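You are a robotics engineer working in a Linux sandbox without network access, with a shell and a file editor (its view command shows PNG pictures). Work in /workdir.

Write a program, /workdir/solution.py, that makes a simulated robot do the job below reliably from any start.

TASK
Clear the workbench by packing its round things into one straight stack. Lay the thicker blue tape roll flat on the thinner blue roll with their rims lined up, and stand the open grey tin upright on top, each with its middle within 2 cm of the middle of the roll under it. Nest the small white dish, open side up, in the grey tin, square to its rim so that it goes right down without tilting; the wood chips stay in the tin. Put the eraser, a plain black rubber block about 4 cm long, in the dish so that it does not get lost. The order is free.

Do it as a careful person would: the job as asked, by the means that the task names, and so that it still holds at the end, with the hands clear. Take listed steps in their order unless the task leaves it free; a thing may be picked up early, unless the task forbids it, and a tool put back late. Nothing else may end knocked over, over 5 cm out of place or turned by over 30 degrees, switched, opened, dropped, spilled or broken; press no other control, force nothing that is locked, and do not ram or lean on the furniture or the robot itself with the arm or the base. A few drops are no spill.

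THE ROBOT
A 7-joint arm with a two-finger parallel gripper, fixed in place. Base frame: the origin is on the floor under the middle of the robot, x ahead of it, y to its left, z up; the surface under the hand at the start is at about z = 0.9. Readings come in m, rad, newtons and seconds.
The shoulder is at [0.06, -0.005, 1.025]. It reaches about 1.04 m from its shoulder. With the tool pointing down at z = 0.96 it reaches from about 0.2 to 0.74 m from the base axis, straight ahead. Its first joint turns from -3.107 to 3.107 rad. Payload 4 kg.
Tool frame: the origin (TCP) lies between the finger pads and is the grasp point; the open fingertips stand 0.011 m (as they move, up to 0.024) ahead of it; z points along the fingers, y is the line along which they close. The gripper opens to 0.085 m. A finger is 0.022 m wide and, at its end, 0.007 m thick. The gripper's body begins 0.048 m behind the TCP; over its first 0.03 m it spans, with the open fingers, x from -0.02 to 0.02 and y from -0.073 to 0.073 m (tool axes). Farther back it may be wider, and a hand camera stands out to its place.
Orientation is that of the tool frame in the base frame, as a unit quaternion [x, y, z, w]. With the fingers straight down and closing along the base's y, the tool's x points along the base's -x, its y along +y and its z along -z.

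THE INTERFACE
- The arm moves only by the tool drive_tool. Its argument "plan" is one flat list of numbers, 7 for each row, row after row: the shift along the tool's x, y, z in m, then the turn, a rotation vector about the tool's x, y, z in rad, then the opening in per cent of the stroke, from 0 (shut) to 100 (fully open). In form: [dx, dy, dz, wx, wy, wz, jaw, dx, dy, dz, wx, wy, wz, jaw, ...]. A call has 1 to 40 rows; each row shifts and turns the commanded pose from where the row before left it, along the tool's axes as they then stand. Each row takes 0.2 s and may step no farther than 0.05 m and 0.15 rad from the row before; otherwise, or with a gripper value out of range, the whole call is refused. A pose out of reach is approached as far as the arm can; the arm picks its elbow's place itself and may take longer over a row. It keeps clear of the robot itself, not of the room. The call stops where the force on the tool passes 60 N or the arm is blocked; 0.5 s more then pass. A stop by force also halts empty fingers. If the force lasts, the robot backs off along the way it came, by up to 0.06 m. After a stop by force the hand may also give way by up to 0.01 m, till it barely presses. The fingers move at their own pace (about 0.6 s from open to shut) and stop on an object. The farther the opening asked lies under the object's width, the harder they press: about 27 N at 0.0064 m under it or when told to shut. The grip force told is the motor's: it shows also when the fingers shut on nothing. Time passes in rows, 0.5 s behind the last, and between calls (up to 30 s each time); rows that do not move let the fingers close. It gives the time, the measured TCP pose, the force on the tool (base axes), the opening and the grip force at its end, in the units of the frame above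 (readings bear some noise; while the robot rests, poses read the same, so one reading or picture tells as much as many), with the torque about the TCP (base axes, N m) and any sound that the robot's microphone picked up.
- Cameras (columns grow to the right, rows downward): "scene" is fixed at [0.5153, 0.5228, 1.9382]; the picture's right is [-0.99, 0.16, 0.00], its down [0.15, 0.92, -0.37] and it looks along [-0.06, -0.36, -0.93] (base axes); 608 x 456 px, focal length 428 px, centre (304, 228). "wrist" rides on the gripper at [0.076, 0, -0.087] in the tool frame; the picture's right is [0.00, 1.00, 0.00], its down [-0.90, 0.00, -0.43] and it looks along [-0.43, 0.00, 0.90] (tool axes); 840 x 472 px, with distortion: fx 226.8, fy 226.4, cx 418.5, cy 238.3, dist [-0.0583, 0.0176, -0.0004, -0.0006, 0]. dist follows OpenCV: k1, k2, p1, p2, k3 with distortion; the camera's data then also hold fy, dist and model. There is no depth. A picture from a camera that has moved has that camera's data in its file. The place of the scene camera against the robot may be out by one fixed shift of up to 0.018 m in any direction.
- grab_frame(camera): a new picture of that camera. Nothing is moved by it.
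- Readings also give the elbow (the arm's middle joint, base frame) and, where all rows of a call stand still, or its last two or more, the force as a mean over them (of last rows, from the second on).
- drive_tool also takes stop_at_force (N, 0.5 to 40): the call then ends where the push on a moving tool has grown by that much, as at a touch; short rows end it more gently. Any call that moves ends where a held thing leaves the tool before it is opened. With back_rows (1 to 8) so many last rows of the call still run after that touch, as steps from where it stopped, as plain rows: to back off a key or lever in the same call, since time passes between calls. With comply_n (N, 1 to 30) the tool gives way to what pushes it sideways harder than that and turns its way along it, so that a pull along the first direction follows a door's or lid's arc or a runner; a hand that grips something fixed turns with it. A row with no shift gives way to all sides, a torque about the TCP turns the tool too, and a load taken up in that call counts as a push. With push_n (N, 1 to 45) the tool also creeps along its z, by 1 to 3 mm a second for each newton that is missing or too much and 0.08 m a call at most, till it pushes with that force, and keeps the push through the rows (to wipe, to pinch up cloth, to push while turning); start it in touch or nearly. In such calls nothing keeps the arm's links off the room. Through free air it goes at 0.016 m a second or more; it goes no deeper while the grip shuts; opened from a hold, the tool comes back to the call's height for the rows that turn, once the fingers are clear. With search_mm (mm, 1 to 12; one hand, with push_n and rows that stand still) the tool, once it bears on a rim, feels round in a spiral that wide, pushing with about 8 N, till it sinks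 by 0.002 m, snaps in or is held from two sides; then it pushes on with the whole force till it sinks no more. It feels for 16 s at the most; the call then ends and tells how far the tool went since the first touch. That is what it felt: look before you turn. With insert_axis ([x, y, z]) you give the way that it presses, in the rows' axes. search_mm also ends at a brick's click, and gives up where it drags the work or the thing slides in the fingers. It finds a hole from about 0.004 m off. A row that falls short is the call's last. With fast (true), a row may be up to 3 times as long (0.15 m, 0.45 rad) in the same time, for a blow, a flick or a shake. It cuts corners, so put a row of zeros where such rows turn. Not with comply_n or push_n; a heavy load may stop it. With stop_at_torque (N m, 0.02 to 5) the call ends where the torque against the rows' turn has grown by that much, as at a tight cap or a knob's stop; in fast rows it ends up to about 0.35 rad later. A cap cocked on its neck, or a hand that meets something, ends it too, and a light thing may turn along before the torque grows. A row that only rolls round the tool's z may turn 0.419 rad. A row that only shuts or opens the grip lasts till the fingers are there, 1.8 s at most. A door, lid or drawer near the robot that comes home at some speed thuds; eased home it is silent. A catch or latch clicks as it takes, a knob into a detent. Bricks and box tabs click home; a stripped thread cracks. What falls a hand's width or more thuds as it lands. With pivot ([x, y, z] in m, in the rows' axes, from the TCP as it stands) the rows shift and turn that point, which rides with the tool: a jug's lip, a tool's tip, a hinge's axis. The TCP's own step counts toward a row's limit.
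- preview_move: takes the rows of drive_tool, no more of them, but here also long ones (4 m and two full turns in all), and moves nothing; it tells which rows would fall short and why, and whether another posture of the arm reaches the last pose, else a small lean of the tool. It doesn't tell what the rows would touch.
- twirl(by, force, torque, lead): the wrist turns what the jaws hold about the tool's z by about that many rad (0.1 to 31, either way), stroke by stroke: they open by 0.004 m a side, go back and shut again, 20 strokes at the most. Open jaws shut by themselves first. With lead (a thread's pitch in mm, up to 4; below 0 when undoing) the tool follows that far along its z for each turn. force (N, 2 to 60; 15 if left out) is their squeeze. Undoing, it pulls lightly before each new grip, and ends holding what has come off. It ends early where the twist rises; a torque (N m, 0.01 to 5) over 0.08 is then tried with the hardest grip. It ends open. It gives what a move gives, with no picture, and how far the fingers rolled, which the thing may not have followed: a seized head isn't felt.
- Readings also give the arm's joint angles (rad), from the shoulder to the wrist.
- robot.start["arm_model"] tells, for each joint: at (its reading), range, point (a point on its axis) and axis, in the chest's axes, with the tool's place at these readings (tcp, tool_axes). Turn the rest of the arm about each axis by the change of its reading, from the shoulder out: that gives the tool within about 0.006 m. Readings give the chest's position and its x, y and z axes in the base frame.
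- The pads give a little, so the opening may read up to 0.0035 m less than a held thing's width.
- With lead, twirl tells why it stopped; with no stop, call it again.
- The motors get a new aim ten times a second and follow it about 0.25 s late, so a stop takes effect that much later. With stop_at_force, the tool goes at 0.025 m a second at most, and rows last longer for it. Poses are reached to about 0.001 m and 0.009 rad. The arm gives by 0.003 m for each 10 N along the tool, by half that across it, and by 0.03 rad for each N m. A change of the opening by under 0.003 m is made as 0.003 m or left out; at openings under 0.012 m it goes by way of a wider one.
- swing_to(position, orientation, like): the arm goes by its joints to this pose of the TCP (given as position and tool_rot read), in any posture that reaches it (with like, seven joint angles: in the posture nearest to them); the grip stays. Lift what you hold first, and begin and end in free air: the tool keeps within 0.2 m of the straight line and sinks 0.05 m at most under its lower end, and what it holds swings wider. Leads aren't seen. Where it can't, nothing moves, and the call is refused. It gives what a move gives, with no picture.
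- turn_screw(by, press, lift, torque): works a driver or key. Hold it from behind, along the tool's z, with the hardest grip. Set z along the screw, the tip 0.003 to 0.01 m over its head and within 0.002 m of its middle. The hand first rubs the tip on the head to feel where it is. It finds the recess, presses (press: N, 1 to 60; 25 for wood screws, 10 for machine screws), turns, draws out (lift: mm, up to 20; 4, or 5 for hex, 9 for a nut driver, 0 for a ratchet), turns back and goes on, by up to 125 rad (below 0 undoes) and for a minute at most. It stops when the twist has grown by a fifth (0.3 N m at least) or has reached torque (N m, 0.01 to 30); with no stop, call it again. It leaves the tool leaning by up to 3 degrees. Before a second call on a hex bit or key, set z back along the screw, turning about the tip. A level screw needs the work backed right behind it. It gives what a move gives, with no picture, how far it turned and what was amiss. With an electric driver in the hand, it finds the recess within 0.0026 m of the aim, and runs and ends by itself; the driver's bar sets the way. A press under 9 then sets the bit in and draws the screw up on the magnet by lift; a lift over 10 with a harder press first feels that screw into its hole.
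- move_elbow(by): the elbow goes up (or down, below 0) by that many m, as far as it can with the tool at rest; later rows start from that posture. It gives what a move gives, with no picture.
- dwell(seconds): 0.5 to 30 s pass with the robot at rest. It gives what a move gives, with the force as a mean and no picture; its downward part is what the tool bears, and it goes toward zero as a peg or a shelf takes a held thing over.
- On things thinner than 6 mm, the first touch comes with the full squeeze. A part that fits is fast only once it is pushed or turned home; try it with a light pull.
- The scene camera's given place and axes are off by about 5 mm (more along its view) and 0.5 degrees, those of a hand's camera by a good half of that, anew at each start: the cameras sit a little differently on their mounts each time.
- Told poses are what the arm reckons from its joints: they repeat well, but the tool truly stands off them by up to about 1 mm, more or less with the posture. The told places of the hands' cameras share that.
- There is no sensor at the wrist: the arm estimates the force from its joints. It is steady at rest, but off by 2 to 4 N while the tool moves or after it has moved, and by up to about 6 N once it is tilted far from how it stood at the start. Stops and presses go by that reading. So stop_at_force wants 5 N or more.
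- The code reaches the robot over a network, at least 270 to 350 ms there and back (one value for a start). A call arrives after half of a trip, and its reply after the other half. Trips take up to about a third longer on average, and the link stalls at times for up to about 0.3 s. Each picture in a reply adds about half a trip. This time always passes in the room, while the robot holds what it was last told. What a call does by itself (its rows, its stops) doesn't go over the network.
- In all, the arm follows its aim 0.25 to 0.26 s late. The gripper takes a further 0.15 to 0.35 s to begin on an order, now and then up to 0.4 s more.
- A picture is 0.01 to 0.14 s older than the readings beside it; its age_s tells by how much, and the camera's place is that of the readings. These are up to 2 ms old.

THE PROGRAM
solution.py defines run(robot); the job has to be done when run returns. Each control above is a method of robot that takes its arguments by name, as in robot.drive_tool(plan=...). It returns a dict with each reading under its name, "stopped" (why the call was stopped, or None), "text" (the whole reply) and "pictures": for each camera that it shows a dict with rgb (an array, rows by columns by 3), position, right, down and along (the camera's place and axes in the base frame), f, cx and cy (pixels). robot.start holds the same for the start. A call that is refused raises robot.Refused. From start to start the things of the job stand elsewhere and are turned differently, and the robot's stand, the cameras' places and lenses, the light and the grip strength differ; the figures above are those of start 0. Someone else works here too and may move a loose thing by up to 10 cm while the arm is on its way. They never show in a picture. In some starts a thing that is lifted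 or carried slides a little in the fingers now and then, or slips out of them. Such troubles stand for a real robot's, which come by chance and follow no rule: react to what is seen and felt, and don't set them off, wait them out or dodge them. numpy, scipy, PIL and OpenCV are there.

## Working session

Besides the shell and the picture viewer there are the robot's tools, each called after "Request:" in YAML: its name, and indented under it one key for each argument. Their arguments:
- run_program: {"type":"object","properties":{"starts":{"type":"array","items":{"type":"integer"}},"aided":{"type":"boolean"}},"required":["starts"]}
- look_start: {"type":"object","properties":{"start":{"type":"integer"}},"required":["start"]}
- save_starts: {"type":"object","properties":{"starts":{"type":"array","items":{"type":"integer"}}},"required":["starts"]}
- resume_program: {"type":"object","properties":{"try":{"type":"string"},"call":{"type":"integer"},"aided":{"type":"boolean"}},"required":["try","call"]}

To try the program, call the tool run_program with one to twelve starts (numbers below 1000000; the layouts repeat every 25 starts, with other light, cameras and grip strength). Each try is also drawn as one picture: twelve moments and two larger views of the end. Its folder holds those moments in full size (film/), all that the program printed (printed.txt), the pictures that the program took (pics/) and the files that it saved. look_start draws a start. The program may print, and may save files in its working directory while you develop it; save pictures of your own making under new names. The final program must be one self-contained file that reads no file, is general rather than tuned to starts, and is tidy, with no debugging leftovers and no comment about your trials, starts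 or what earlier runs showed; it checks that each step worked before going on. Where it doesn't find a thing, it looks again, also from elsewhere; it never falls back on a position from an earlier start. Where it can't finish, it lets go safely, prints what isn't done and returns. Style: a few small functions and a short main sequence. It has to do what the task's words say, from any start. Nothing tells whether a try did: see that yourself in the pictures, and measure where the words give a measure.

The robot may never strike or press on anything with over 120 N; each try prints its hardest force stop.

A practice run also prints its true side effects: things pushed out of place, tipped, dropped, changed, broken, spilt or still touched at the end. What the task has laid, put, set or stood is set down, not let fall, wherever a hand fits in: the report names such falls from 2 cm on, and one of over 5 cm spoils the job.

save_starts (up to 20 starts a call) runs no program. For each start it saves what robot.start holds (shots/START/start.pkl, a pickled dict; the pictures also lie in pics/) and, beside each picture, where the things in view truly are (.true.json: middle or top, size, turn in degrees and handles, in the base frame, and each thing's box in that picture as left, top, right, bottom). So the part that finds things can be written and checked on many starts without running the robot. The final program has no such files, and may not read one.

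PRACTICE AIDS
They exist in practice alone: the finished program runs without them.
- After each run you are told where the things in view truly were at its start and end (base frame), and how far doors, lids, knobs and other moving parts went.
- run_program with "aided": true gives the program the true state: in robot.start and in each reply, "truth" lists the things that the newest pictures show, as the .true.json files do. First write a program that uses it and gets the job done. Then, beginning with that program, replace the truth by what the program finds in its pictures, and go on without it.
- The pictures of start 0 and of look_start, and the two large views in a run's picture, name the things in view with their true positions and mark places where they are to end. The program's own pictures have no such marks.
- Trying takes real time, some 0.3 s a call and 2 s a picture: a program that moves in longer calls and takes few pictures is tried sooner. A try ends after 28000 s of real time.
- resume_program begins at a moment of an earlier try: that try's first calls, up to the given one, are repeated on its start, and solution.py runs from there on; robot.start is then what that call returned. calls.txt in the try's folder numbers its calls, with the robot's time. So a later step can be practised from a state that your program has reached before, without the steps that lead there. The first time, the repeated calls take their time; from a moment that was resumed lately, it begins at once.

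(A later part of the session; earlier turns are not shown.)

View /workdir/v/ends.png

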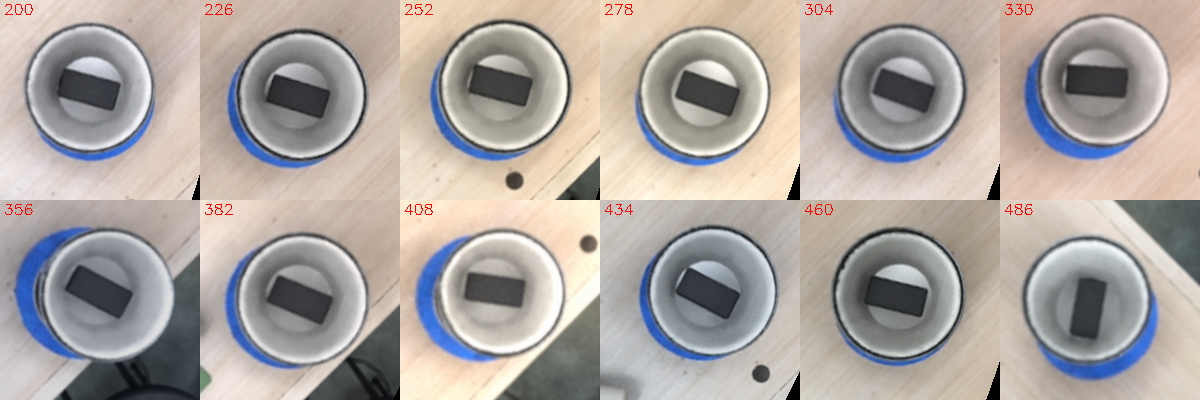

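```bash
cd /workdir && cmp solution.py main.py && echo same && wc -l solution.py && ls runs | tail -5 && cat ends.py
```

```text
same
676 solution.py
040_start382
040_start408
040_start434
040_start460
040_start486
import sys,glob,json,numpy as np,cv2,main as m
from PIL import Image
tiles=[]
for d in sys.argv[1:]:
    f=sorted(glob.glob(d+'/pics/*wrist.png'),key=lambda f:int(f.split('/')[-1].split('_')[0]))[-1]
    j=json.load(open(f[:-4]+'.json')); j['rgb']=np.array(Image.open(f).convert('RGB')); v=m.View(j)
    z=v.axes@[0,-0.43,0.9]; c=v.eye+z*(1.033-v.eye[2])/z[2]
    t=np.nan_to_num(v.colours(m.Plan(v,c,0.06,0.0006).grid)).astype(np.uint8)[:200,:200].copy()
    cv2.putText(t,d.split('start')[1],(3,14),0,0.5,(255,0,0),1); tiles.append(t)
while len(tiles)%6: tiles.append(tiles[0]*0)
Image.fromarray(np.vstack([np.hstack(tiles[i:i+6]) for i in range(0,len(tiles),6)])).save('v/ends.png')
```

Request:
run_program:
  starts: [512,538,564,590,616,642,668,694,720,746,772,798]

```text
start 512: the program ran to its end; ended at 262 s after 134 calls; force stops 0; side effects: none; picture: runs/041_start512/film.png
truly, at the start (base frame, m): blue masking tape roll middle [0.48, 0.441, 0.971], turned -45.0 degrees; masking tape middle [0.822, 0.263, 0.912], turned -4.0 degrees; scrap tin middle [0.736, -0.029, 0.93], turned -153.0 degrees; white oil dish middle [0.704, 0.169, 0.918], turned -84.0 degrees; black eraser middle [0.303, 0.663, 0.914], turned -39.0 degrees; fret spacing card middle [0.425, 0.281, 0.902], turned -107.0 degrees; blue bar clamp pad middle [0.521, -0.039, 0.747], slid to -0.0 (shut 0.0, open 0.025); wood chip middle [0.728, -0.013, 0.908], turned -153.0 degrees; wood chip middle [0.736, -0.029, 0.908], turned -149.0 degrees; wood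 chip middle [0.744, -0.045, 0.908], turned -145.0 degrees
truly, at the end (base frame, m): blue masking tape roll middle [0.822, 0.263, 0.949], turned -68.0 degrees; masking tape middle [0.822, 0.263, 0.912], turned -4.0 degrees; scrap tin middle [0.824, 0.258, 1.003], turned -129.0 degrees; white oil dish middle [0.824, 0.258, 1.015], turned -78.0 degrees; black eraser middle [0.823, 0.256, 1.006], turned -158.0 degrees; fret spacing card middle [0.425, 0.281, 0.902], turned -107.0 degrees; outer handscrew handle middle [0.553, 0.404, 0.926], turned to -0.0 degrees (shut 0.0, open 360.0); blue pencil middle [0.381, 0.391, 0.906], turned -117.0 degrees; wooden handscrew clamp middle [0.438, 0.458, 0.925], turned -108.0 degrees; handscrew jaw middle [0.49, 0.456, 0.925], turned to -0.0 degrees (shut -12.0, open 38.0); mahogany offcut middle [0.228, 0.352, 0.933], turned -90.0 degrees; inner handscrew handle middle [0.38, 0.461, 0.927], turned to 0.0 degrees (shut 0.0, open 360.0)
truly, parts that move: blue bar clamp pad slides from 0 (shut) to 25 (open) mm: -0 at the start, -0 to -0 on the way, -0 at the end; outer handscrew handle turns from 0 (shut) to 360 (open) degrees: -0 at the start, -0 to -0 on the way, -0 at the end; handscrew jaw turns from -12 (shut) to 38 (open) degrees: -0 at the start, -0 to -0 on the way, -0 at the end; inner handscrew handle turns from 0 (shut) to 360 (open) degrees: -0 at the start, -0 to -0 on the way, 0 at the end
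Setback: the dish slipped out of the fingers
Done.

start 538: the program ran to its end; ended at 233 s after 121 calls; force stops 0; side effects: none; picture: runs/041_start538/film.png
truly, at the start (base frame, m): blue masking tape roll middle [0.516, 0.405, 0.971], turned -45.0 degrees; masking tape middle [0.827, 0.179, 0.912], turned 92.0 degrees; scrap tin middle [0.798, 0.014, 0.93], turned -134.0 degrees; white oil dish middle [0.56, 0.064, 0.918], turned -27.0 degrees; black eraser middle [0.338, 0.627, 0.914], turned -39.0 degrees; fret spacing card middle [0.46, 0.246, 0.902], turned -107.0 degrees; mahogany offcut middle [0.263, 0.317, 0.933], turned -90.0 degrees; blue bar clamp pad middle [0.556, -0.074, 0.747], slid to -0.0 (shut 0.0, open 0.025); blue bar clamp middle [0.495, -0.014, 0.734], turned -45.0 degrees
truly, at the end (base frame, m): blue masking tape roll middle [0.83, 0.178, 0.949], turned -67.0 degrees; masking tape middle [0.827, 0.178, 0.912], turned 92.0 degrees; scrap tin middle [0.831, 0.171, 1.003], turned -121.0 degrees; white oil dish middle [0.832, 0.17, 1.014], turned -18.0 degrees; black eraser middle [0.833, 0.169, 1.006], turned -163.0 degrees; fret spacing card middle [0.46, 0.246, 0.902], turned -107.0 degrees; outer handscrew handle middle [0.588, 0.369, 0.926], turned to -0.0 degrees (shut 0.0, open 360.0); blue pencil middle [0.416, 0.356, 0.906], turned -117.0 degrees; mahogany offcut middle [0.263, 0.317, 0.933], turned -90.0 degrees; wooden handscrew clamp middle [0.473, 0.422, 0.925], turned -108.0 degrees; handscrew jaw middle [0.525, 0.421, 0.925], turned to -0.0 degrees (shut -12.0, open 38.0); inner handscrew handle middle [0.416, 0.425, 0.927], turned to 0.0 degrees (shut 0.0, open 360.0)
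truly, parts that move: blue bar clamp pad slides from 0 (shut) to 25 (open) mm: -0 at the start, -0 to -0 on the way, -0 at the end; outer handscrew handle turns from 0 (shut) to 360 (open) degrees: -0 at the start, -0 to -0 on the way, -0 at the end; handscrew jaw turns from -12 (shut) to 38 (open) degrees: -0 at the start, -0 to -0 on the way, -0 at the end; inner handscrew handle turns from 0 (shut) to 360 (open) degrees: -0 at the start, -0 to -0 on the way, 0 at the end; blue bar clamp jaw slides from 0 (shut) to 420 (open) mm: 0 at the start, 0 to 0 on the way, 0 at the end
Done.

start 564: the program ran to its end; ended at 223 s after 119 calls; force stops 0; side effects: none; picture: runs/041_start564/film.png
truly, at the start (base frame, m): blue masking tape roll middle [0.48, 0.37, 0.971], turned -45.0 degrees; masking tape middle [0.782, 0.077, 0.912], turned 38.0 degrees; scrap tin middle [0.657, -0.111, 0.93], turned -121.0 degrees; white oil dish middle [0.521, 0.05, 0.918], turned -170.0 degrees; black eraser middle [0.303, 0.592, 0.914], turned -39.0 degrees; fret spacing card middle [0.425, 0.211, 0.902], turned -107.0 degrees; mahogany offcut middle [0.228, 0.282, 0.933], turned -90.0 degrees; wood chip middle [0.641, -0.102, 0.908], turned -121.0 degrees; blue pencil middle [0.381, 0.32, 0.906], turned -117.0 degrees; wood chip middle [0.657, -0.111, 0.908], turned -117.0 degrees; wood chip middle [0.672, -0.12, 0.908], turned -113.0 degrees; outer handscrew handle middle [0.553, 0.333, 0.926], turned to -0.0 degrees (shut 0.0, open 360.0)
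truly, at the end (base frame, m): blue masking tape roll middle [0.783, 0.079, 0.949], turned -78.0 degrees; masking tape middle [0.782, 0.077, 0.912], turned 38.0 degrees; scrap tin middle [0.787, 0.075, 1.003], turned -104.0 degrees; white oil dish middle [0.787, 0.075, 1.015], turned 178.0 degrees; black eraser middle [0.788, 0.076, 1.006], turned 176.0 degrees; fret spacing card middle [0.425, 0.211, 0.902], turned -107.0 degrees; outer handscrew handle middle [0.553, 0.333, 0.926], turned to -0.0 degrees (shut 0.0, open 360.0); blue pencil middle [0.381, 0.32, 0.906], turned -117.0 degrees; handscrew jaw middle [0.49, 0.386, 0.925], turned to -0.0 degrees (shut -12.0, open 38.0); wooden handscrew clamp middle [0.438, 0.387, 0.925], turned -108.0 degrees
truly, parts that move: outer handscrew handle turns from 0 (shut) to 360 (open) degrees: -0 at the start, -0 to -0 on the way, -0 at the end; handscrew jaw turns from -12 (shut) to 38 (open) degrees: -0 at the start, -0 to -0 on the way, -0 at the end; blue bar clamp pad slides from 0 (shut) to 25 (open) mm: -0 at the start, -0 to -0 on the way, -0 at the end; blue bar clamp handle turns from 0 (shut) to 360 (open) degrees: -0 at the start, -0 to -0 on the way, -0 at the end; blue bar clamp jaw slides from 0 (shut) to 420 (open) mm: 0 at the start, 0 to 0 on the way, 0 at the end; inner handscrew handle turns from 0 (shut) to 360 (open) degrees: -0 at the start, -0 to -0 on the way, 0 at the end
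Done.

start 590: the program ran to its end; ended at 223 s after 123 calls; force stops 0; side effects: none; picture: runs/041_start590/film.png
truly, at the start (base frame, m): blue masking tape roll middle [0.445, 0.405, 0.971], turned -45.0 degrees; masking tape middle [0.682, 0.098, 0.912], turned 50.0 degrees; scrap tin middle [0.517, 0.015, 0.93], turned -174.0 degrees; white oil dish middle [0.458, 0.124, 0.918], turned -143.0 degrees; black eraser middle [0.268, 0.627, 0.914], turned -39.0 degrees; inner handscrew handle middle [0.345, 0.425, 0.927], turned to -0.0 degrees (shut 0.0, open 360.0); blue pencil middle [0.346, 0.356, 0.906], turned -117.0 degrees; wooden handscrew clamp middle [0.402, 0.422, 0.925], turned -108.0 degrees; mahogany offcut middle [0.193, 0.317, 0.933], turned -90.0 degrees; fret spacing card middle [0.389, 0.246, 0.902], turned -107.0 degrees; handscrew jaw middle [0.455, 0.421, 0.925], turned to -0.0 degrees (shut -12.0, open 38.0); outer handscrew handle middle [0.518, 0.369, 0.926], turned to -0.0 degrees (shut 0.0, open 360.0); spiral notepad middle [0.301, 0.464, 0.905], turned -111.0 degrees; loose ebony fretboard middle [0.233, 0.518, 0.912], turned -132.0 degrees; green bench mat middle [0.212, 0.519, 0.901], turned -45.0 degrees; small glue bottle middle [0.211, 0.555, 0.911], turned -133.0 degrees
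truly, at the end (base frame, m): blue masking tape roll middle [0.68, 0.098, 0.949], turned -77.0 degrees; masking tape middle [0.682, 0.098, 0.912], turned 50.0 degrees; scrap tin middle [0.682, 0.093, 1.003], turned -168.0 degrees; white oil dish middle [0.682, 0.093, 1.015], turned -142.0 degrees; black eraser middle [0.68, 0.092, 1.006], turned -162.0 degrees; fret spacing card middle [0.389, 0.246, 0.902], turned -107.0 degrees; outer handscrew handle middle [0.518, 0.369, 0.926], turned to -0.0 degrees (shut 0.0, open 360.0); blue pencil middle [0.346, 0.356, 0.906], turned -117.0 degrees; handscrew jaw middle [0.455, 0.421, 0.925], turned to -0.0 degrees (shut -12.0, open 38.0)
truly, parts that move: inner handscrew handle turns from 0 (shut) to 360 (open) degrees: -0 at the start, -0 to -0 on the way, -0 at the end; handscrew jaw turns from -12 (shut) to 38 (open) degrees: -0 at the start, -0 to -0 on the way, -0 at the end; outer handscrew handle turns from 0 (shut) to 360 (open) degrees: -0 at the start, -0 to -0 on the way, -0 at the end
Done.

start 616: the program ran to its end; ended at 220 s after 120 calls; force stops 0; side effects: none; picture: runs/041_start616/film.png
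truly, at the start (base frame, m): blue masking tape roll middle [0.48, 0.37, 0.971], turned -45.0 degrees; masking tape middle [0.73, 0.263, 0.912], turned -58.0 degrees; scrap tin middle [0.749, 0.011, 0.93], turned 78.0 degrees; white oil dish middle [0.651, 0.1, 0.918], turned 156.0 degrees; black eraser middle [0.303, 0.592, 0.914], turned -39.0 degrees; fret spacing card middle [0.425, 0.211, 0.902], turned -107.0 degrees; mahogany offcut middle [0.228, 0.282, 0.933], turned -90.0 degrees; blue pencil middle [0.381, 0.32, 0.906], turned -117.0 degrees
truly, at the end (base frame, m): blue masking tape roll middle [0.731, 0.265, 0.949], turned -62.0 degrees; masking tape middle [0.73, 0.263, 0.912], turned -58.0 degrees; scrap tin middle [0.733, 0.26, 1.003], turned 103.0 degrees; white oil dish middle [0.733, 0.26, 1.015], turned 180.0 degrees; black eraser middle [0.731, 0.261, 1.006], turned -144.0 degrees; fret spacing card middle [0.425, 0.211, 0.902], turned -107.0 degrees; outer handscrew handle middle [0.553, 0.333, 0.926], turned to 0.0 degrees (shut 0.0, open 360.0); blue pencil middle [0.381, 0.32, 0.906], turned -117.0 degrees; wooden handscrew clamp middle [0.438, 0.387, 0.925], turned -108.0 degrees; handscrew jaw middle [0.49, 0.386, 0.925], turned to 0.0 degrees (shut -12.0, open 38.0); inner handscrew handle middle [0.38, 0.39, 0.927], turned to -0.0 degrees (shut 0.0, open 360.0); mahogany offcut middle [0.228, 0.282, 0.933], turned -90.0 degrees; spiral notepad middle [0.336, 0.429, 0.905], turned -111.0 degrees
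truly, parts that move: outer handscrew handle turns from 0 (shut) to 360 (open) degrees: -0 at the start, -0 to -0 on the way, 0 at the end; handscrew jaw turns from -12 (shut) to 38 (open) degrees: -0 at the start, -0 to -0 on the way, 0 at the end; inner handscrew handle turns from 0 (shut) to 360 (open) degrees: -0 at the start, -0 to -0 on the way, -0 at the end
Done.

start 642: the program ran to its end; ended at 234 s after 122 calls; force stops 0; side effects: none; picture: runs/041_start642/film.png
truly, at the start (base frame, m): blue masking tape roll middle [0.48, 0.441, 0.971], turned -45.0 degrees; masking tape middle [0.79, 0.283, 0.912], turned 149.0 degrees; scrap tin middle [0.79, -0.046, 0.93], turned 123.0 degrees; white oil dish middle [0.657, 0.212, 0.918], turned -52.0 degrees; black eraser middle [0.303, 0.663, 0.914], turned -39.0 degrees; mahogany offcut middle [0.228, 0.352, 0.933], turned -90.0 degrees; blue pencil middle [0.381, 0.391, 0.906], turned -117.0 degrees; inner handscrew handle middle [0.38, 0.461, 0.927], turned to -0.0 degrees (shut 0.0, open 360.0); fret spacing card middle [0.425, 0.281, 0.902], turned -107.0 degrees; spiral notepad middle [0.336, 0.499, 0.905], turned -111.0 degrees; wooden handscrew clamp middle [0.438, 0.458, 0.925], turned -108.0 degrees; loose ebony fretboard middle [0.268, 0.554, 0.912], turned -132.0 degrees; green bench mat middle [0.247, 0.554, 0.901], turned -45.0 degrees; handscrew jaw middle [0.49, 0.456, 0.925], turned to -0.0 degrees (shut -12.0, open 38.0); small glue bottle middle [0.246, 0.591, 0.911], turned -133.0 degrees; guitar neck middle [0.04, 0.587, 0.976], turned 63.0 degrees
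truly, at the end (base frame, m): blue masking tape roll middle [0.795, 0.286, 0.949], turned -69.0 degrees; masking tape middle [0.79, 0.283, 0.912], turned 149.0 degrees; scrap tin middle [0.797, 0.28, 1.003], turned 148.0 degrees; white oil dish middle [0.797, 0.28, 1.014], turned -58.0 degrees; black eraser middle [0.798, 0.281, 1.006], turned -165.0 degrees; fret spacing card middle [0.425, 0.281, 0.902], turned -107.0 degrees; outer handscrew handle middle [0.553, 0.404, 0.926], turned to -0.0 degrees (shut 0.0, open 360.0); blue pencil middle [0.381, 0.391, 0.906], turned -117.0 degrees; wooden handscrew clamp middle [0.438, 0.458, 0.925], turned -108.0 degrees; handscrew jaw middle [0.49, 0.456, 0.925], turned to -0.0 degrees (shut -12.0, open 38.0); mahogany offcut middle [0.228, 0.352, 0.933], turned -90.0 degrees; inner handscrew handle middle [0.38, 0.461, 0.927], turned to 0.0 degrees (shut 0.0, open 360.0)
truly, parts that move: inner handscrew handle turns from 0 (shut) to 360 (open) degrees: -0 at the start, -0 to -0 on the way, 0 at the end; handscrew jaw turns from -12 (shut) to 38 (open) degrees: -0 at the start, -0 to -0 on the way, -0 at the end; outer handscrew handle turns from 0 (shut) to 360 (open) degrees: -0 at the start, -0 to -0 on the way, -0 at the end
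Done.

start 668: the program ran to its end; ended at 240 s after 124 calls; force stops 0; side effects: none; picture: runs/041_start668/film.png
truly, at the start (base frame, m): blue masking tape roll middle [0.601, 0.222, 0.971], turned -90.0 degrees; masking tape middle [0.729, -0.201, 0.912], turned -83.0 degrees; scrap tin middle [0.586, -0.229, 0.93], turned 159.0 degrees; white oil dish middle [0.374, -0.031, 0.918], turned 109.0 degrees; black eraser middle [0.633, 0.504, 0.914], turned -84.0 degrees; fret spacing card middle [0.449, 0.148, 0.902], turned -152.0 degrees; outer handscrew handle middle [0.627, 0.144, 0.926], turned to -0.0 degrees (shut 0.0, open 360.0); wood chip middle [0.586, -0.229, 0.908], turned 163.0 degrees; wood chip middle [0.579, -0.246, 0.908], turned 167.0 degrees; blue pencil middle [0.496, 0.257, 0.906], turned -162.0 degrees; wooden handscrew clamp middle [0.583, 0.264, 0.925], turned -153.0 degrees; handscrew jaw middle [0.619, 0.226, 0.925], turned to -0.0 degrees (shut -12.0, open 38.0); mahogany offcut middle [0.36, 0.338, 0.933], turned -135.0 degrees; inner handscrew handle middle [0.545, 0.307, 0.927], turned to -0.0 degrees (shut 0.0, open 360.0); blue bar clamp middle [0.29, -0.06, 0.734], turned -90.0 degrees
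truly, at the end (base frame, m): blue masking tape roll middle [0.731, -0.203, 0.949], turned -125.0 degrees; masking tape middle [0.729, -0.201, 0.912], turned -83.0 degrees; scrap tin middle [0.73, -0.209, 1.003], turned 165.0 degrees; white oil dish middle [0.73, -0.208, 1.014], turned 88.0 degrees; black eraser middle [0.73, -0.209, 1.005], turned 152.0 degrees; fret spacing card middle [0.449, 0.148, 0.902], turned -152.0 degrees; outer handscrew handle middle [0.627, 0.144, 0.926], turned to 0.0 degrees (shut 0.0, open 360.0)
truly, parts that move: outer handscrew handle turns from 0 (shut) to 360 (open) degrees: -0 at the start, -0 to -0 on the way, 0 at the end; handscrew jaw turns from -12 (shut) to 38 (open) degrees: -0 at the start, -0 to -0 on the way, 0 at the end; inner handscrew handle turns from 0 (shut) to 360 (open) degrees: -0 at the start, -0 to -0 on the way, -0 at the end
Done.

start 694: the program ran to its end; ended at 246 s after 131 calls; force stops 0; side effects: none; picture: runs/041_start694/film.png
truly, at the start (base frame, m): blue masking tape roll middle [0.48, 0.37, 0.971], turned -45.0 degrees; masking tape middle [0.682, 0.298, 0.912], turned -45.0 degrees; scrap tin middle [0.747, -0.009, 0.93], turned 165.0 degrees; white oil dish middle [0.528, 0.032, 0.918], turned 82.0 degrees; black eraser middle [0.303, 0.592, 0.914], turned -39.0 degrees; fret spacing card middle [0.425, 0.211, 0.902], turned -107.0 degrees; mahogany offcut middle [0.228, 0.282, 0.933], turned -90.0 degrees; blue pencil middle [0.381, 0.32, 0.906], turned -117.0 degrees
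truly, at the end (base frame, m): blue masking tape roll middle [0.682, 0.299, 0.949], turned -55.0 degrees; masking tape middle [0.682, 0.298, 0.912], turned -45.0 degrees; scrap tin middle [0.684, 0.293, 1.003], turned -173.0 degrees; white oil dish middle [0.684, 0.293, 1.018], turned 100.0 degrees; black eraser middle [0.686, 0.292, 1.01], turned -157.0 degrees; fret spacing card middle [0.425, 0.211, 0.902], turned -107.0 degrees; outer handscrew handle middle [0.553, 0.333, 0.926], turned to -0.0 degrees (shut 0.0, open 360.0); blue pencil middle [0.381, 0.32, 0.906], turned -117.0 degrees; wooden handscrew clamp middle [0.438, 0.387, 0.925], turned -108.0 degrees; handscrew jaw middle [0.49, 0.386, 0.925], turned to -0.0 degrees (shut -12.0, open 38.0); inner handscrew handle middle [0.38, 0.39, 0.927], turned to 0.0 degrees (shut 0.0, open 360.0); mahogany offcut middle [0.228, 0.282, 0.933], turned -90.0 degrees; spiral notepad middle [0.336, 0.429, 0.905], turned -111.0 degrees
truly, parts that move: outer handscrew handle turns from 0 (shut) to 360 (open) degrees: -0 at the start, -0 to -0 on the way, -0 at the end; handscrew jaw turns from -12 (shut) to 38 (open) degrees: -0 at the start, -0 to -0 on the way, -0 at the end; inner handscrew handle turns from 0 (shut) to 360 (open) degrees: -0 at the start, -0 to -0 on the way, 0 at the end
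Done.

start 720: the program ran to its end; ended at 227 s after 115 calls; force stops 0; side effects: none; picture: runs/041_start720/film.png
truly, at the start (base frame, m): blue masking tape roll middle [0.48, 0.37, 0.971], turned -45.0 degrees; masking tape middle [0.733, 0.008, 0.912], turned 14.0 degrees; scrap tin middle [0.62, -0.115, 0.93], turned -43.0 degrees; white oil dish middle [0.588, 0.14, 0.918], turned -126.0 degrees; black eraser middle [0.303, 0.592, 0.914], turned -39.0 degrees; mahogany offcut middle [0.228, 0.282, 0.933], turned -90.0 degrees; inner handscrew handle middle [0.38, 0.39, 0.927], turned to -0.0 degrees (shut 0.0, open 360.0); loose ebony fretboard middle [0.268, 0.483, 0.912], turned -132.0 degrees; blue pencil middle [0.381, 0.32, 0.906], turned -117.0 degrees; spiral notepad middle [0.336, 0.429, 0.905], turned -111.0 degrees; green bench mat middle [0.247, 0.483, 0.901], turned -45.0 degrees; wooden handscrew clamp middle [0.438, 0.387, 0.925], turned -108.0 degrees; small glue bottle middle [0.246, 0.52, 0.911], turned -133.0 degrees; fret spacing card middle [0.425, 0.211, 0.902], turned -107.0 degrees; guitar neck middle [0.04, 0.516, 0.976], turned 63.0 degrees; handscrew jaw middle [0.49, 0.386, 0.925], turned to -0.0 degrees (shut -12.0, open 38.0)
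truly, at the end (base frame, m): blue masking tape roll middle [0.735, 0.01, 0.949], turned -81.0 degrees; masking tape middle [0.733, 0.008, 0.912], turned 14.0 degrees; scrap tin middle [0.736, 0.003, 1.003], turned -25.0 degrees; white oil dish middle [0.736, 0.003, 1.015], turned -128.0 degrees; black eraser middle [0.734, 0.003, 1.006], turned -166.0 degrees; fret spacing card middle [0.425, 0.211, 0.902], turned -107.0 degrees; outer handscrew handle middle [0.553, 0.333, 0.926], turned to -0.0 degrees (shut 0.0, open 360.0)
truly, parts that move: inner handscrew handle turns from 0 (shut) to 360 (open) degrees: -0 at the start, -0 to -0 on the way, 0 at the end; handscrew jaw turns from -12 (shut) to 38 (open) degrees: -0 at the start, -0 to -0 on the way, -0 at the end; outer handscrew handle turns from 0 (shut) to 360 (open) degrees: -0 at the start, -0 to -0 on the way, -0 at the end
Setback: stopped in row 1: the held thing left the tool; the commanded pose is now the measured one
Done.

start 746: the program ran to its end; ended at 223 s after 120 calls; force stops 0; side effects: none; picture: runs/041_start746/film.png
truly, at the start (base frame, m): blue masking tape roll middle [0.516, 0.405, 0.971], turned -45.0 degrees; masking tape middle [0.784, 0.308, 0.912], turned -15.0 degrees; scrap tin middle [0.751, -0.107, 0.93], turned -134.0 degrees; white oil dish middle [0.68, 0.16, 0.918], turned -23.0 degrees; black eraser middle [0.338, 0.627, 0.914], turned -39.0 degrees; mahogany offcut middle [0.263, 0.317, 0.933], turned -90.0 degrees; loose ebony fretboard middle [0.303, 0.518, 0.912], turned -132.0 degrees; guitar neck middle [0.076, 0.552, 0.976], turned 63.0 degrees; green bench mat middle [0.282, 0.519, 0.901], turned -45.0 degrees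; inner handscrew handle middle [0.416, 0.425, 0.927], turned to -0.0 degrees (shut 0.0, open 360.0); spiral notepad middle [0.371, 0.464, 0.905], turned -111.0 degrees; blue pencil middle [0.416, 0.356, 0.906], turned -117.0 degrees; small glue bottle middle [0.281, 0.555, 0.911], turned -133.0 degrees; wooden handscrew clamp middle [0.473, 0.422, 0.925], turned -108.0 degrees; fret spacing card middle [0.46, 0.246, 0.902], turned -107.0 degrees; try square middle [0.373, 0.597, 0.911], turned -28.0 degrees
truly, at the end (base frame, m): blue masking tape roll middle [0.784, 0.31, 0.949], turned -58.0 degrees; masking tape middle [0.784, 0.308, 0.912], turned -15.0 degrees; scrap tin middle [0.788, 0.306, 1.003], turned -102.0 degrees; white oil dish middle [0.787, 0.306, 1.018], turned -16.0 degrees; black eraser middle [0.786, 0.305, 1.01], turned -158.0 degrees; fret spacing card middle [0.46, 0.246, 0.902], turned -107.0 degrees; blue pencil middle [0.416, 0.356, 0.906], turned -117.0 degrees; outer handscrew handle middle [0.588, 0.369, 0.926], turned to -0.0 degrees (shut 0.0, open 360.0); wooden handscrew clamp middle [0.473, 0.422, 0.925], turned -108.0 degrees; mahogany offcut middle [0.263, 0.317, 0.933], turned -90.0 degrees; handscrew jaw middle [0.525, 0.421, 0.925], turned to -0.0 degrees (shut -12.0, open 38.0); inner handscrew handle middle [0.416, 0.425, 0.927], turned to 0.0 degrees (shut 0.0, open 360.0); spiral notepad middle [0.371, 0.464, 0.905], turned -111.0 degrees
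truly, parts that move: inner handscrew handle turns from 0 (shut) to 360 (open) degrees: -0 at the start, -0 to -0 on the way, 0 at the end; outer handscrew handle turns from 0 (shut) to 360 (open) degrees: -0 at the start, -0 to -0 on the way, -0 at the end; handscrew jaw turns from -12 (shut) to 38 (open) degrees: -0 at the start, -0 to -0 on the way, -0 at the end
Done.

start 772: the program ran to its end; ended at 241 s after 135 calls; force stops 0; side effects: none; picture: runs/041_start772/film.png
truly, at the start (base frame, m): blue masking tape roll middle [0.516, 0.405, 0.971], turned -45.0 degrees; masking tape middle [0.788, 0.274, 0.912], turned -49.0 degrees; scrap tin middle [0.781, 0.0, 0.93], turned 95.0 degrees; white oil dish middle [0.571, 0.096, 0.918], turned 76.0 degrees; black eraser middle [0.338, 0.627, 0.914], turned -39.0 degrees; fret spacing card middle [0.46, 0.246, 0.902], turned -107.0 degrees; blue bar clamp pad middle [0.556, -0.074, 0.747], slid to -0.0 (shut 0.0, open 0.025)
truly, at the end (base frame, m): blue masking tape roll middle [0.787, 0.274, 0.949], turned -60.0 degrees; masking tape middle [0.788, 0.274, 0.912], turned -49.0 degrees; scrap tin middle [0.789, 0.27, 1.003], turned 123.0 degrees; white oil dish middle [0.789, 0.27, 1.015], turned 97.0 degrees; black eraser middle [0.789, 0.27, 1.006], turned -147.0 degrees; fret spacing card middle [0.46, 0.246, 0.902], turned -107.0 degrees; blue pencil middle [0.416, 0.356, 0.906], turned -117.0 degrees; outer handscrew handle middle [0.588, 0.369, 0.926], turned to -0.0 degrees (shut 0.0, open 360.0); mahogany offcut middle [0.263, 0.317, 0.933], turned -90.0 degrees; wooden handscrew clamp middle [0.473, 0.422, 0.925], turned -108.0 degrees; handscrew jaw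 middle [0.525, 0.421, 0.925], turned to -0.0 degrees (shut -12.0, open 38.0); inner handscrew handle middle [0.416, 0.425, 0.927], turned to 0.0 degrees (shut 0.0, open 360.0); spiral notepad middle [0.371, 0.464, 0.905], turned -111.0 degrees
truly, parts that move: blue bar clamp pad slides from 0 (shut) to 25 (open) mm: -0 at the start, -0 to -0 on the way, -0 at the end; outer handscrew handle turns from 0 (shut) to 360 (open) degrees: -0 at the start, -0 to -0 on the way, -0 at the end; handscrew jaw turns from -12 (shut) to 38 (open) degrees: -0 at the start, -0 to -0 on the way, -0 at the end; inner handscrew handle turns from 0 (shut) to 360 (open) degrees: -0 at the start, -0 to -0 on the way, 0 at the end
Setback: the dish slipped out of the fingers
Done.

start 798: the program ran to its end; ended at 241 s after 122 calls; force stops 0; side effects: none; picture: runs/041_start798/film.png
truly, at the start (base frame, m): blue masking tape roll middle [0.48, 0.37, 0.971], turned -45.0 degrees; masking tape middle [0.714, 0.116, 0.912], turned 54.0 degrees; scrap tin middle [0.688, -0.159, 0.93], turned 52.0 degrees; white oil dish middle [0.496, 0.031, 0.918], turned -114.0 degrees; black eraser middle [0.303, 0.592, 0.914], turned -39.0 degrees; fret spacing card middle [0.425, 0.211, 0.902], turned -107.0 degrees; wood chip middle [0.674, -0.148, 0.908], turned 60.0 degrees; wood chip middle [0.688, -0.159, 0.908], turned 56.0 degrees; wood chip middle [0.702, -0.17, 0.908], turned 52.0 degrees; mahogany offcut middle [0.228, 0.282, 0.933], turned -90.0 degrees; blue bar clamp pad middle [0.521, -0.11, 0.747], slid to -0.0 (shut 0.0, open 0.025); blue bar clamp middle [0.46, -0.049, 0.734], turned -45.0 degrees
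truly, at the end (base frame, m): blue masking tape roll middle [0.719, 0.117, 0.949], turned -72.0 degrees; masking tape middle [0.714, 0.116, 0.912], turned 53.0 degrees; scrap tin middle [0.72, 0.112, 1.003], turned 76.0 degrees; white oil dish middle [0.72, 0.111, 1.019], turned -117.0 degrees; black eraser middle [0.719, 0.109, 1.01], turned 178.0 degrees; fret spacing card middle [0.425, 0.211, 0.902], turned -107.0 degrees; outer handscrew handle middle [0.553, 0.333, 0.926], turned to 0.0 degrees (shut 0.0, open 360.0); blue pencil middle [0.381, 0.32, 0.906], turned -117.0 degrees; handscrew jaw middle [0.49, 0.386, 0.925], turned to -0.0 degrees (shut -12.0, open 38.0); wooden handscrew clamp middle [0.438, 0.387, 0.925], turned -108.0 degrees; mahogany offcut middle [0.228, 0.282, 0.933], turned -90.0 degrees; inner handscrew handle middle [0.38, 0.39, 0.927], turned to -0.0 degrees (shut 0.0, open 360.0)
truly, parts that move: blue bar clamp pad slides from 0 (shut) to 25 (open) mm: -0 at the start, -0 to -0 on the way, -0 at the end; outer handscrew handle turns from 0 (shut) to 360 (open) degrees: -0 at the start, -0 to -0 on the way, 0 at the end; handscrew jaw turns from -12 (shut) to 38 (open) degrees: -0 at the start, -0 to -0 on the way, -0 at the end; inner handscrew handle turns from 0 (shut) to 360 (open) degrees: -0 at the start, -0 to -0 on the way, -0 at the end; blue bar clamp jaw slides from 0 (shut) to 420 (open) mm: 0 at the start, 0 to 0 on the way, 0 at the end; blue bar clamp handle turns from 0 (shut) to 360 (open) degrees: -0 at the start, -0 to -0 on the way, -0 at the end; grey bar clamp handle turns from 0 (shut) to 360 (open) degrees: 0 at the start, 0 to 0 on the way, 0 at the end; grey bar clamp jaw slides from 0 (shut) to 420 (open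) mm: 0 at the start, 0 to 0 on the way, 0 at the end
Done.
```

```bash
cd /workdir && python3 ends.py runs/041* && ls runs/041_start798 runs/041_start798/film && for s in 512 720 772; do echo == $s; cat runs/041_start$s/printed.txt; done; grep -n "left the tool" runs/041_start720/calls.txt | head; sed -n 1,60p runs/041_start720/calls.txt | cut -c1-170
```

```text
runs/041_start798:
calls.txt
film
film.png
pics
printed.txt
solution.py

runs/041_start798/film:
00_0s.png
01_9s.png
02_29s.png
03_46s.png
04_64s.png
05_78s.png
06_100s.png
07_125s.png
08_147s.png
09_176s.png
10_213s.png
11_241s.png
== 512
Setback: the dish slipped out of the fingers
Done.
== 720
Setback: stopped in row 1: the held thing left the tool; the commanded pose is now the measured one
Done.
== 772
Setback: the dish slipped out of the fingers
Done.
1 0.2 s grab_frame
2 7.2 s swing_to
3 7.7 s grab_frame
4 14.7 s drive_tool
5 15.1 s grab_frame
6 16.6 s drive_tool
7 17.0 s grab_frame
8 20.4 s drive_tool
9 20.8 s grab_frame
10 22.1 s drive_tool
11 22.5 s grab_frame
12 26.1 s drive_tool
13 26.6 s grab_frame
14 30.0 s drive_tool
15 30.4 s grab_frame
16 33.9 s drive_tool
17 34.3 s grab_frame
18 37.9 s drive_tool
19 38.3 s grab_frame
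20 39.0 s grab_frame
21 43.8 s drive_tool
22 44.3 s grab_frame
23 48.5 s drive_tool
24 49.0 s grab_frame
25 50.4 s drive_tool
26 50.9 s grab_frame
27 53.5 s drive_tool
28 55.9 s drive_tool
29 58.2 s drive_tool
30 60.0 s drive_tool
31 61.5 s drive_tool
32 62.7 s drive_tool
33 66.4 s drive_tool
34 66.8 s grab_frame
35 69.3 s drive_tool
36 72.8 s drive_tool
37 75.5 s drive_tool
38 77.1 s drive_tool
39 79.7 s drive_tool
40 81.0 s drive_tool
41 82.5 s drive_tool
42 83.0 s grab_frame
43 83.7 s grab_frame
44 86.6 s drive_tool
45 87.0 s grab_frame
46 87.7 s grab_frame
47 91.2 s drive_tool
48 91.7 s grab_frame
49 92.5 s grab_frame
50 99.4 s drive_tool
51 99.8 s grab_frame
52 102.1 s drive_tool
53 102.5 s grab_frame
54 106.3 s drive_tool
55 112.0 s drive_tool
56 114.5 s drive_tool
57 115.6 s drive_tool
58 117.1 s drive_tool
59 118.8 s drive_tool
60 120.6 s drive_tool
```

View /workdir/v/ends.png

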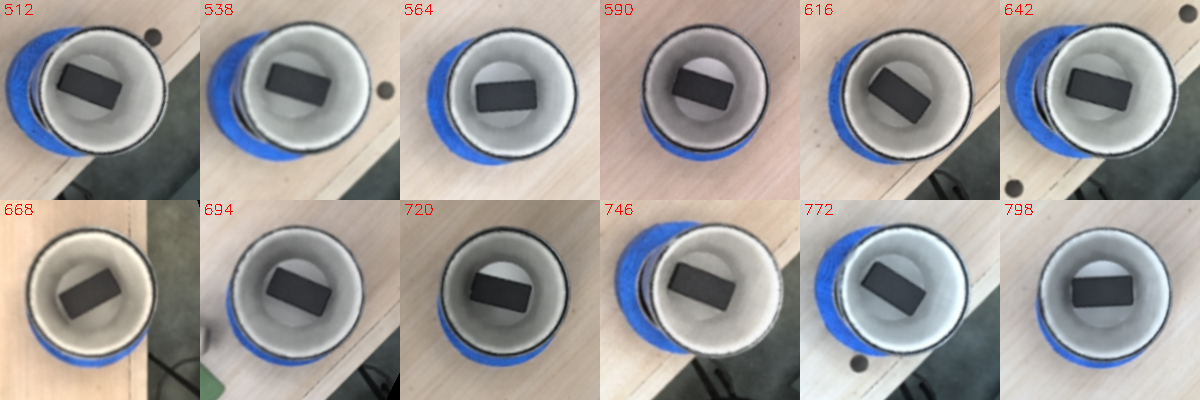

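View /workdir/runs/041_start798/film.png

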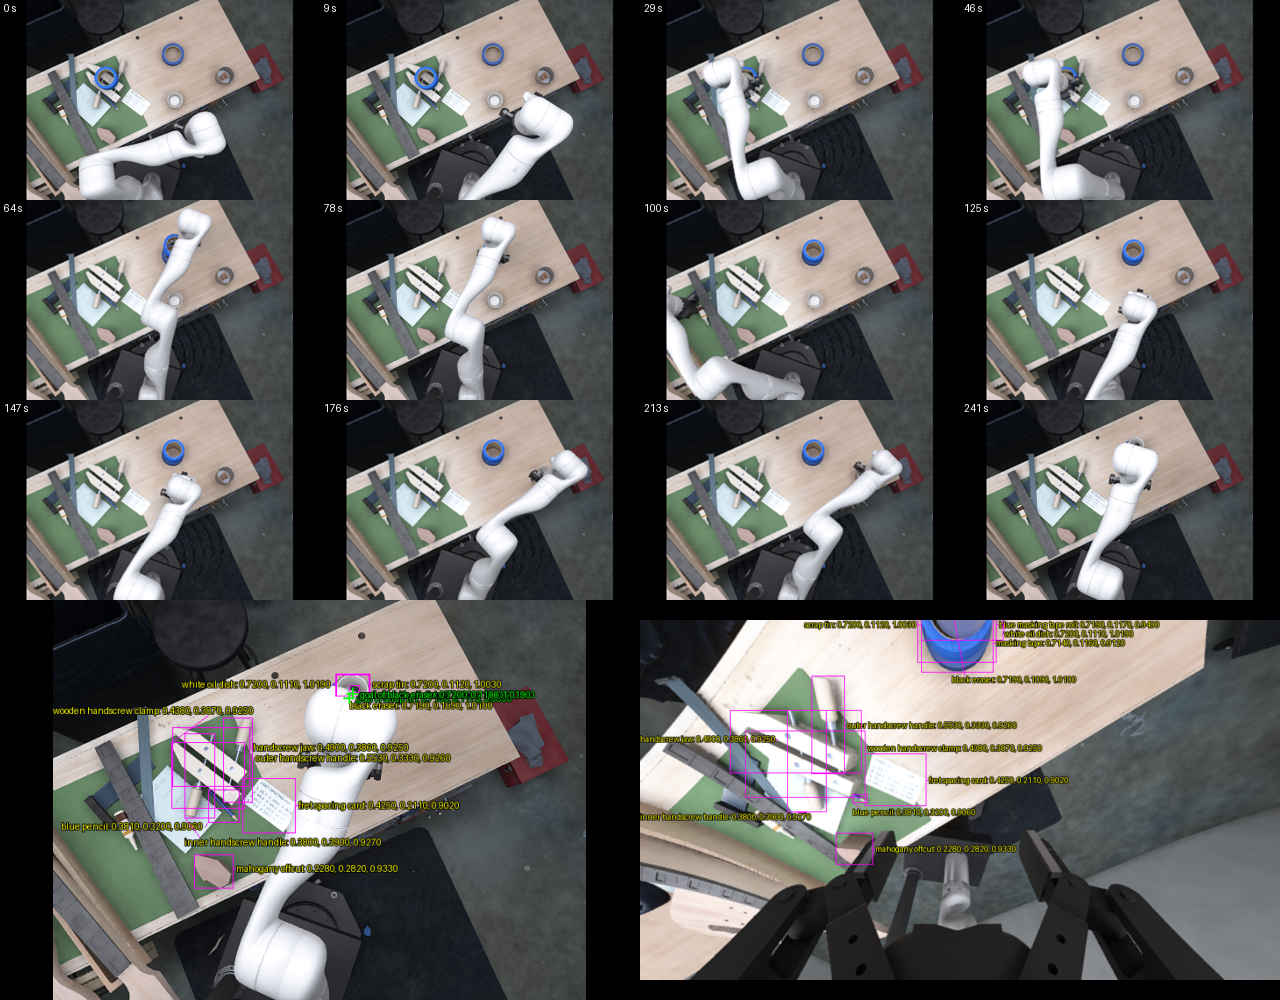

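```bash
cd /workdir && sed -n 1,60p solution.py && grep -n "^def \|^class " solution.py && ls
```

```text
"""Stack the tape rolls and the tin, with the dish in the tin and the eraser in the dish."""
from collections import namedtuple
from contextlib import suppress
from itertools import product

import cv2
import numpy as np
from scipy.ndimage import maximum_filter
from scipy.optimize import least_squares
from scipy.spatial import ConvexHull
from scipy.spatial.transform import Rotation

UP = np.array([0.0, 0.0, 1.0])
SHOULDER = np.array([0.06, -0.005, 1.025])
CAMERA = np.array([0.076, 0.0, -0.087])  # the wrist camera, in tool axes
HAND_LENGTH = 0.31  # wrist to TCP
ARM_LENGTH = 0.715  # shoulder to wrist, with the elbow still a little bent
OPEN = 0.085
FINGER_WIDTH = 0.022
TABLE = 0.9
TRAVEL = TABLE + 0.14  # TCP height at which hand and load pass over the bench
TOUCH, PRESS = 6, 15  # N
MAX_ATTEMPTS = 15

# radius: of the circle that shows best from above (on a roll, where tape meets core)
# rests: heights over the table at which the thing's foot is looked for
Thing = namedtuple('Thing', 'name radius height rests')
THIN = Thing('thin roll', 0.0415, 0.025, (0.0,))
THICK = Thing('thick roll', 0.0391, 0.048, (0.0, 0.012, 0.024, 0.036, 0.048, 0.06))
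TIN = Thing('tin', 0.039, 0.06, (0.0, THIN.height + THICK.height))
DISH = Thing('dish', 0.0371, 0.037, (0.0,))
ERASER = Thing('eraser', None, 0.012, (0.0, 0.012))
FALLEN = Thing('fallen dish', None, 0.03, (0.0,))  # on its side; the height is that of its middle
ERASER_FACES = (0.04, 0.019), (0.04, 0.012), (0.02, 0.012)
DISH_FOOT = 0.0257  # radius
ROLLS = THIN, THICK
STEPS = (THICK, THIN), (ERASER, DISH), (DISH, TIN), (TIN, THICK)

# approach, width, release: openings before, during and after the hold
# aside, depth: where the pads meet the thing, from the middle of its top
# bite: how far the fingertips reach past that point
# sink: how far the foot goes below the top of what receives it
# leeway: how much too early it may touch there, for having shifted in the fingers
Grip = namedtuple('Grip', 'approach width release aside depth bite sink leeway')
GRIPS = {
    THICK: Grip(0.045, 0.017, 0.04, 0.0432, 0.012, 0.016, 0.0, 0.018),
    TIN: Grip(OPEN, 0.079, OPEN, 0.0, 0.012, 0.013, 0.0, 0.009),
    DISH: Grip(OPEN, 0.073, OPEN, 0.0, 0.001, 0.014, 0.022, 0.009),
    ERASER: Grip(0.034, 0.019, 0.025, 0.0, 0.006, 0.004, 0.031, 0.015),
}

Sighting = namedtuple('Sighting', 'top yaw view')
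Load = namedtuple('Load', 'thing width foot origin')  # foot: in tool axes; origin: the pose of the grip


class Setback(Exception):
    """A step went wrong; the bench has to be looked at anew."""


# ---------------------------------------------------------------- geometry
56:class Setback(Exception):
62:def apart(a, b):
66:def at_height(point, z):
70:def bearing(point):
74:def polar(angle, distance, z):
78:def turn(rotation_vector):
82:def turn_between(first, second):
87:def hand_axes(point, tilt=0.0, roll=0.0):
92:def reachable(position, axes):
96:def least_tilt(works, start=0.0):
103:def fingertip(opening):
110:class View:
138:def blueness(rgb):
142:def flat(offsets):
147:class Plan:
179:def ring(count=48):
183:def round_score(plan, thing):
194:def eraser_score(plan, yaw):
208:def fallen_score(plan, yaw):
224:def turned_scores(plan, thing, step):
231:def spots(views, thing, centre, half, cell, least):
247:def edge_points(view, thing, top, reach):
260:def fit_rim(view, thing, top):
274:def measure_turned(view, thing, spot):
283:def measure(view, thing, spot):
297:def ringed_in_blue(sighting):
303:def inside(sighting):
310:def shows_chips(sighting):
315:def shows_eraser(sighting):
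322:class Arm:
446:class Bench:
500:def calibrate(arm, bench):
517:def roll_across(sighting):
522:def grip_pose(thing, sighting, tilt):
529:def pick(arm, thing, sighting, destination):
558:def let_go(arm):
569:def put_back(arm):
574:def lower_onto(arm, point):
585:def press_rim(arm, top, veer):
599:def upright_dish(arm, bench):
616:def transfer(arm, bench, thing, onto):
632:def steps_left(arm, bench, slack):
645:def recover(arm):
657:def run(robot):
aided.py
base_exp.py
brief.sh
debug.py
det.py
dishrep.py
ds.py
dv.py
ends.py
ev.py
ev10.py
ev11.py
ev12.py
ev2.py
ev3.py
ev4.py
ev5.py
ev6.py
ev7.py
ev8.py
ev9.py
evrep.py
exp.py
main.py
main_v1.py
main_v2.py
main_v3.py
main_v4.py
mont.py
pics
press.py
runs
shim.py
shots
show.sh
solution.py
start0
summ.sh
t1.py
t2.py
t3.py
tab.py
tip.py
tip2.py
v
vis.py
z1.py
z2.py
```

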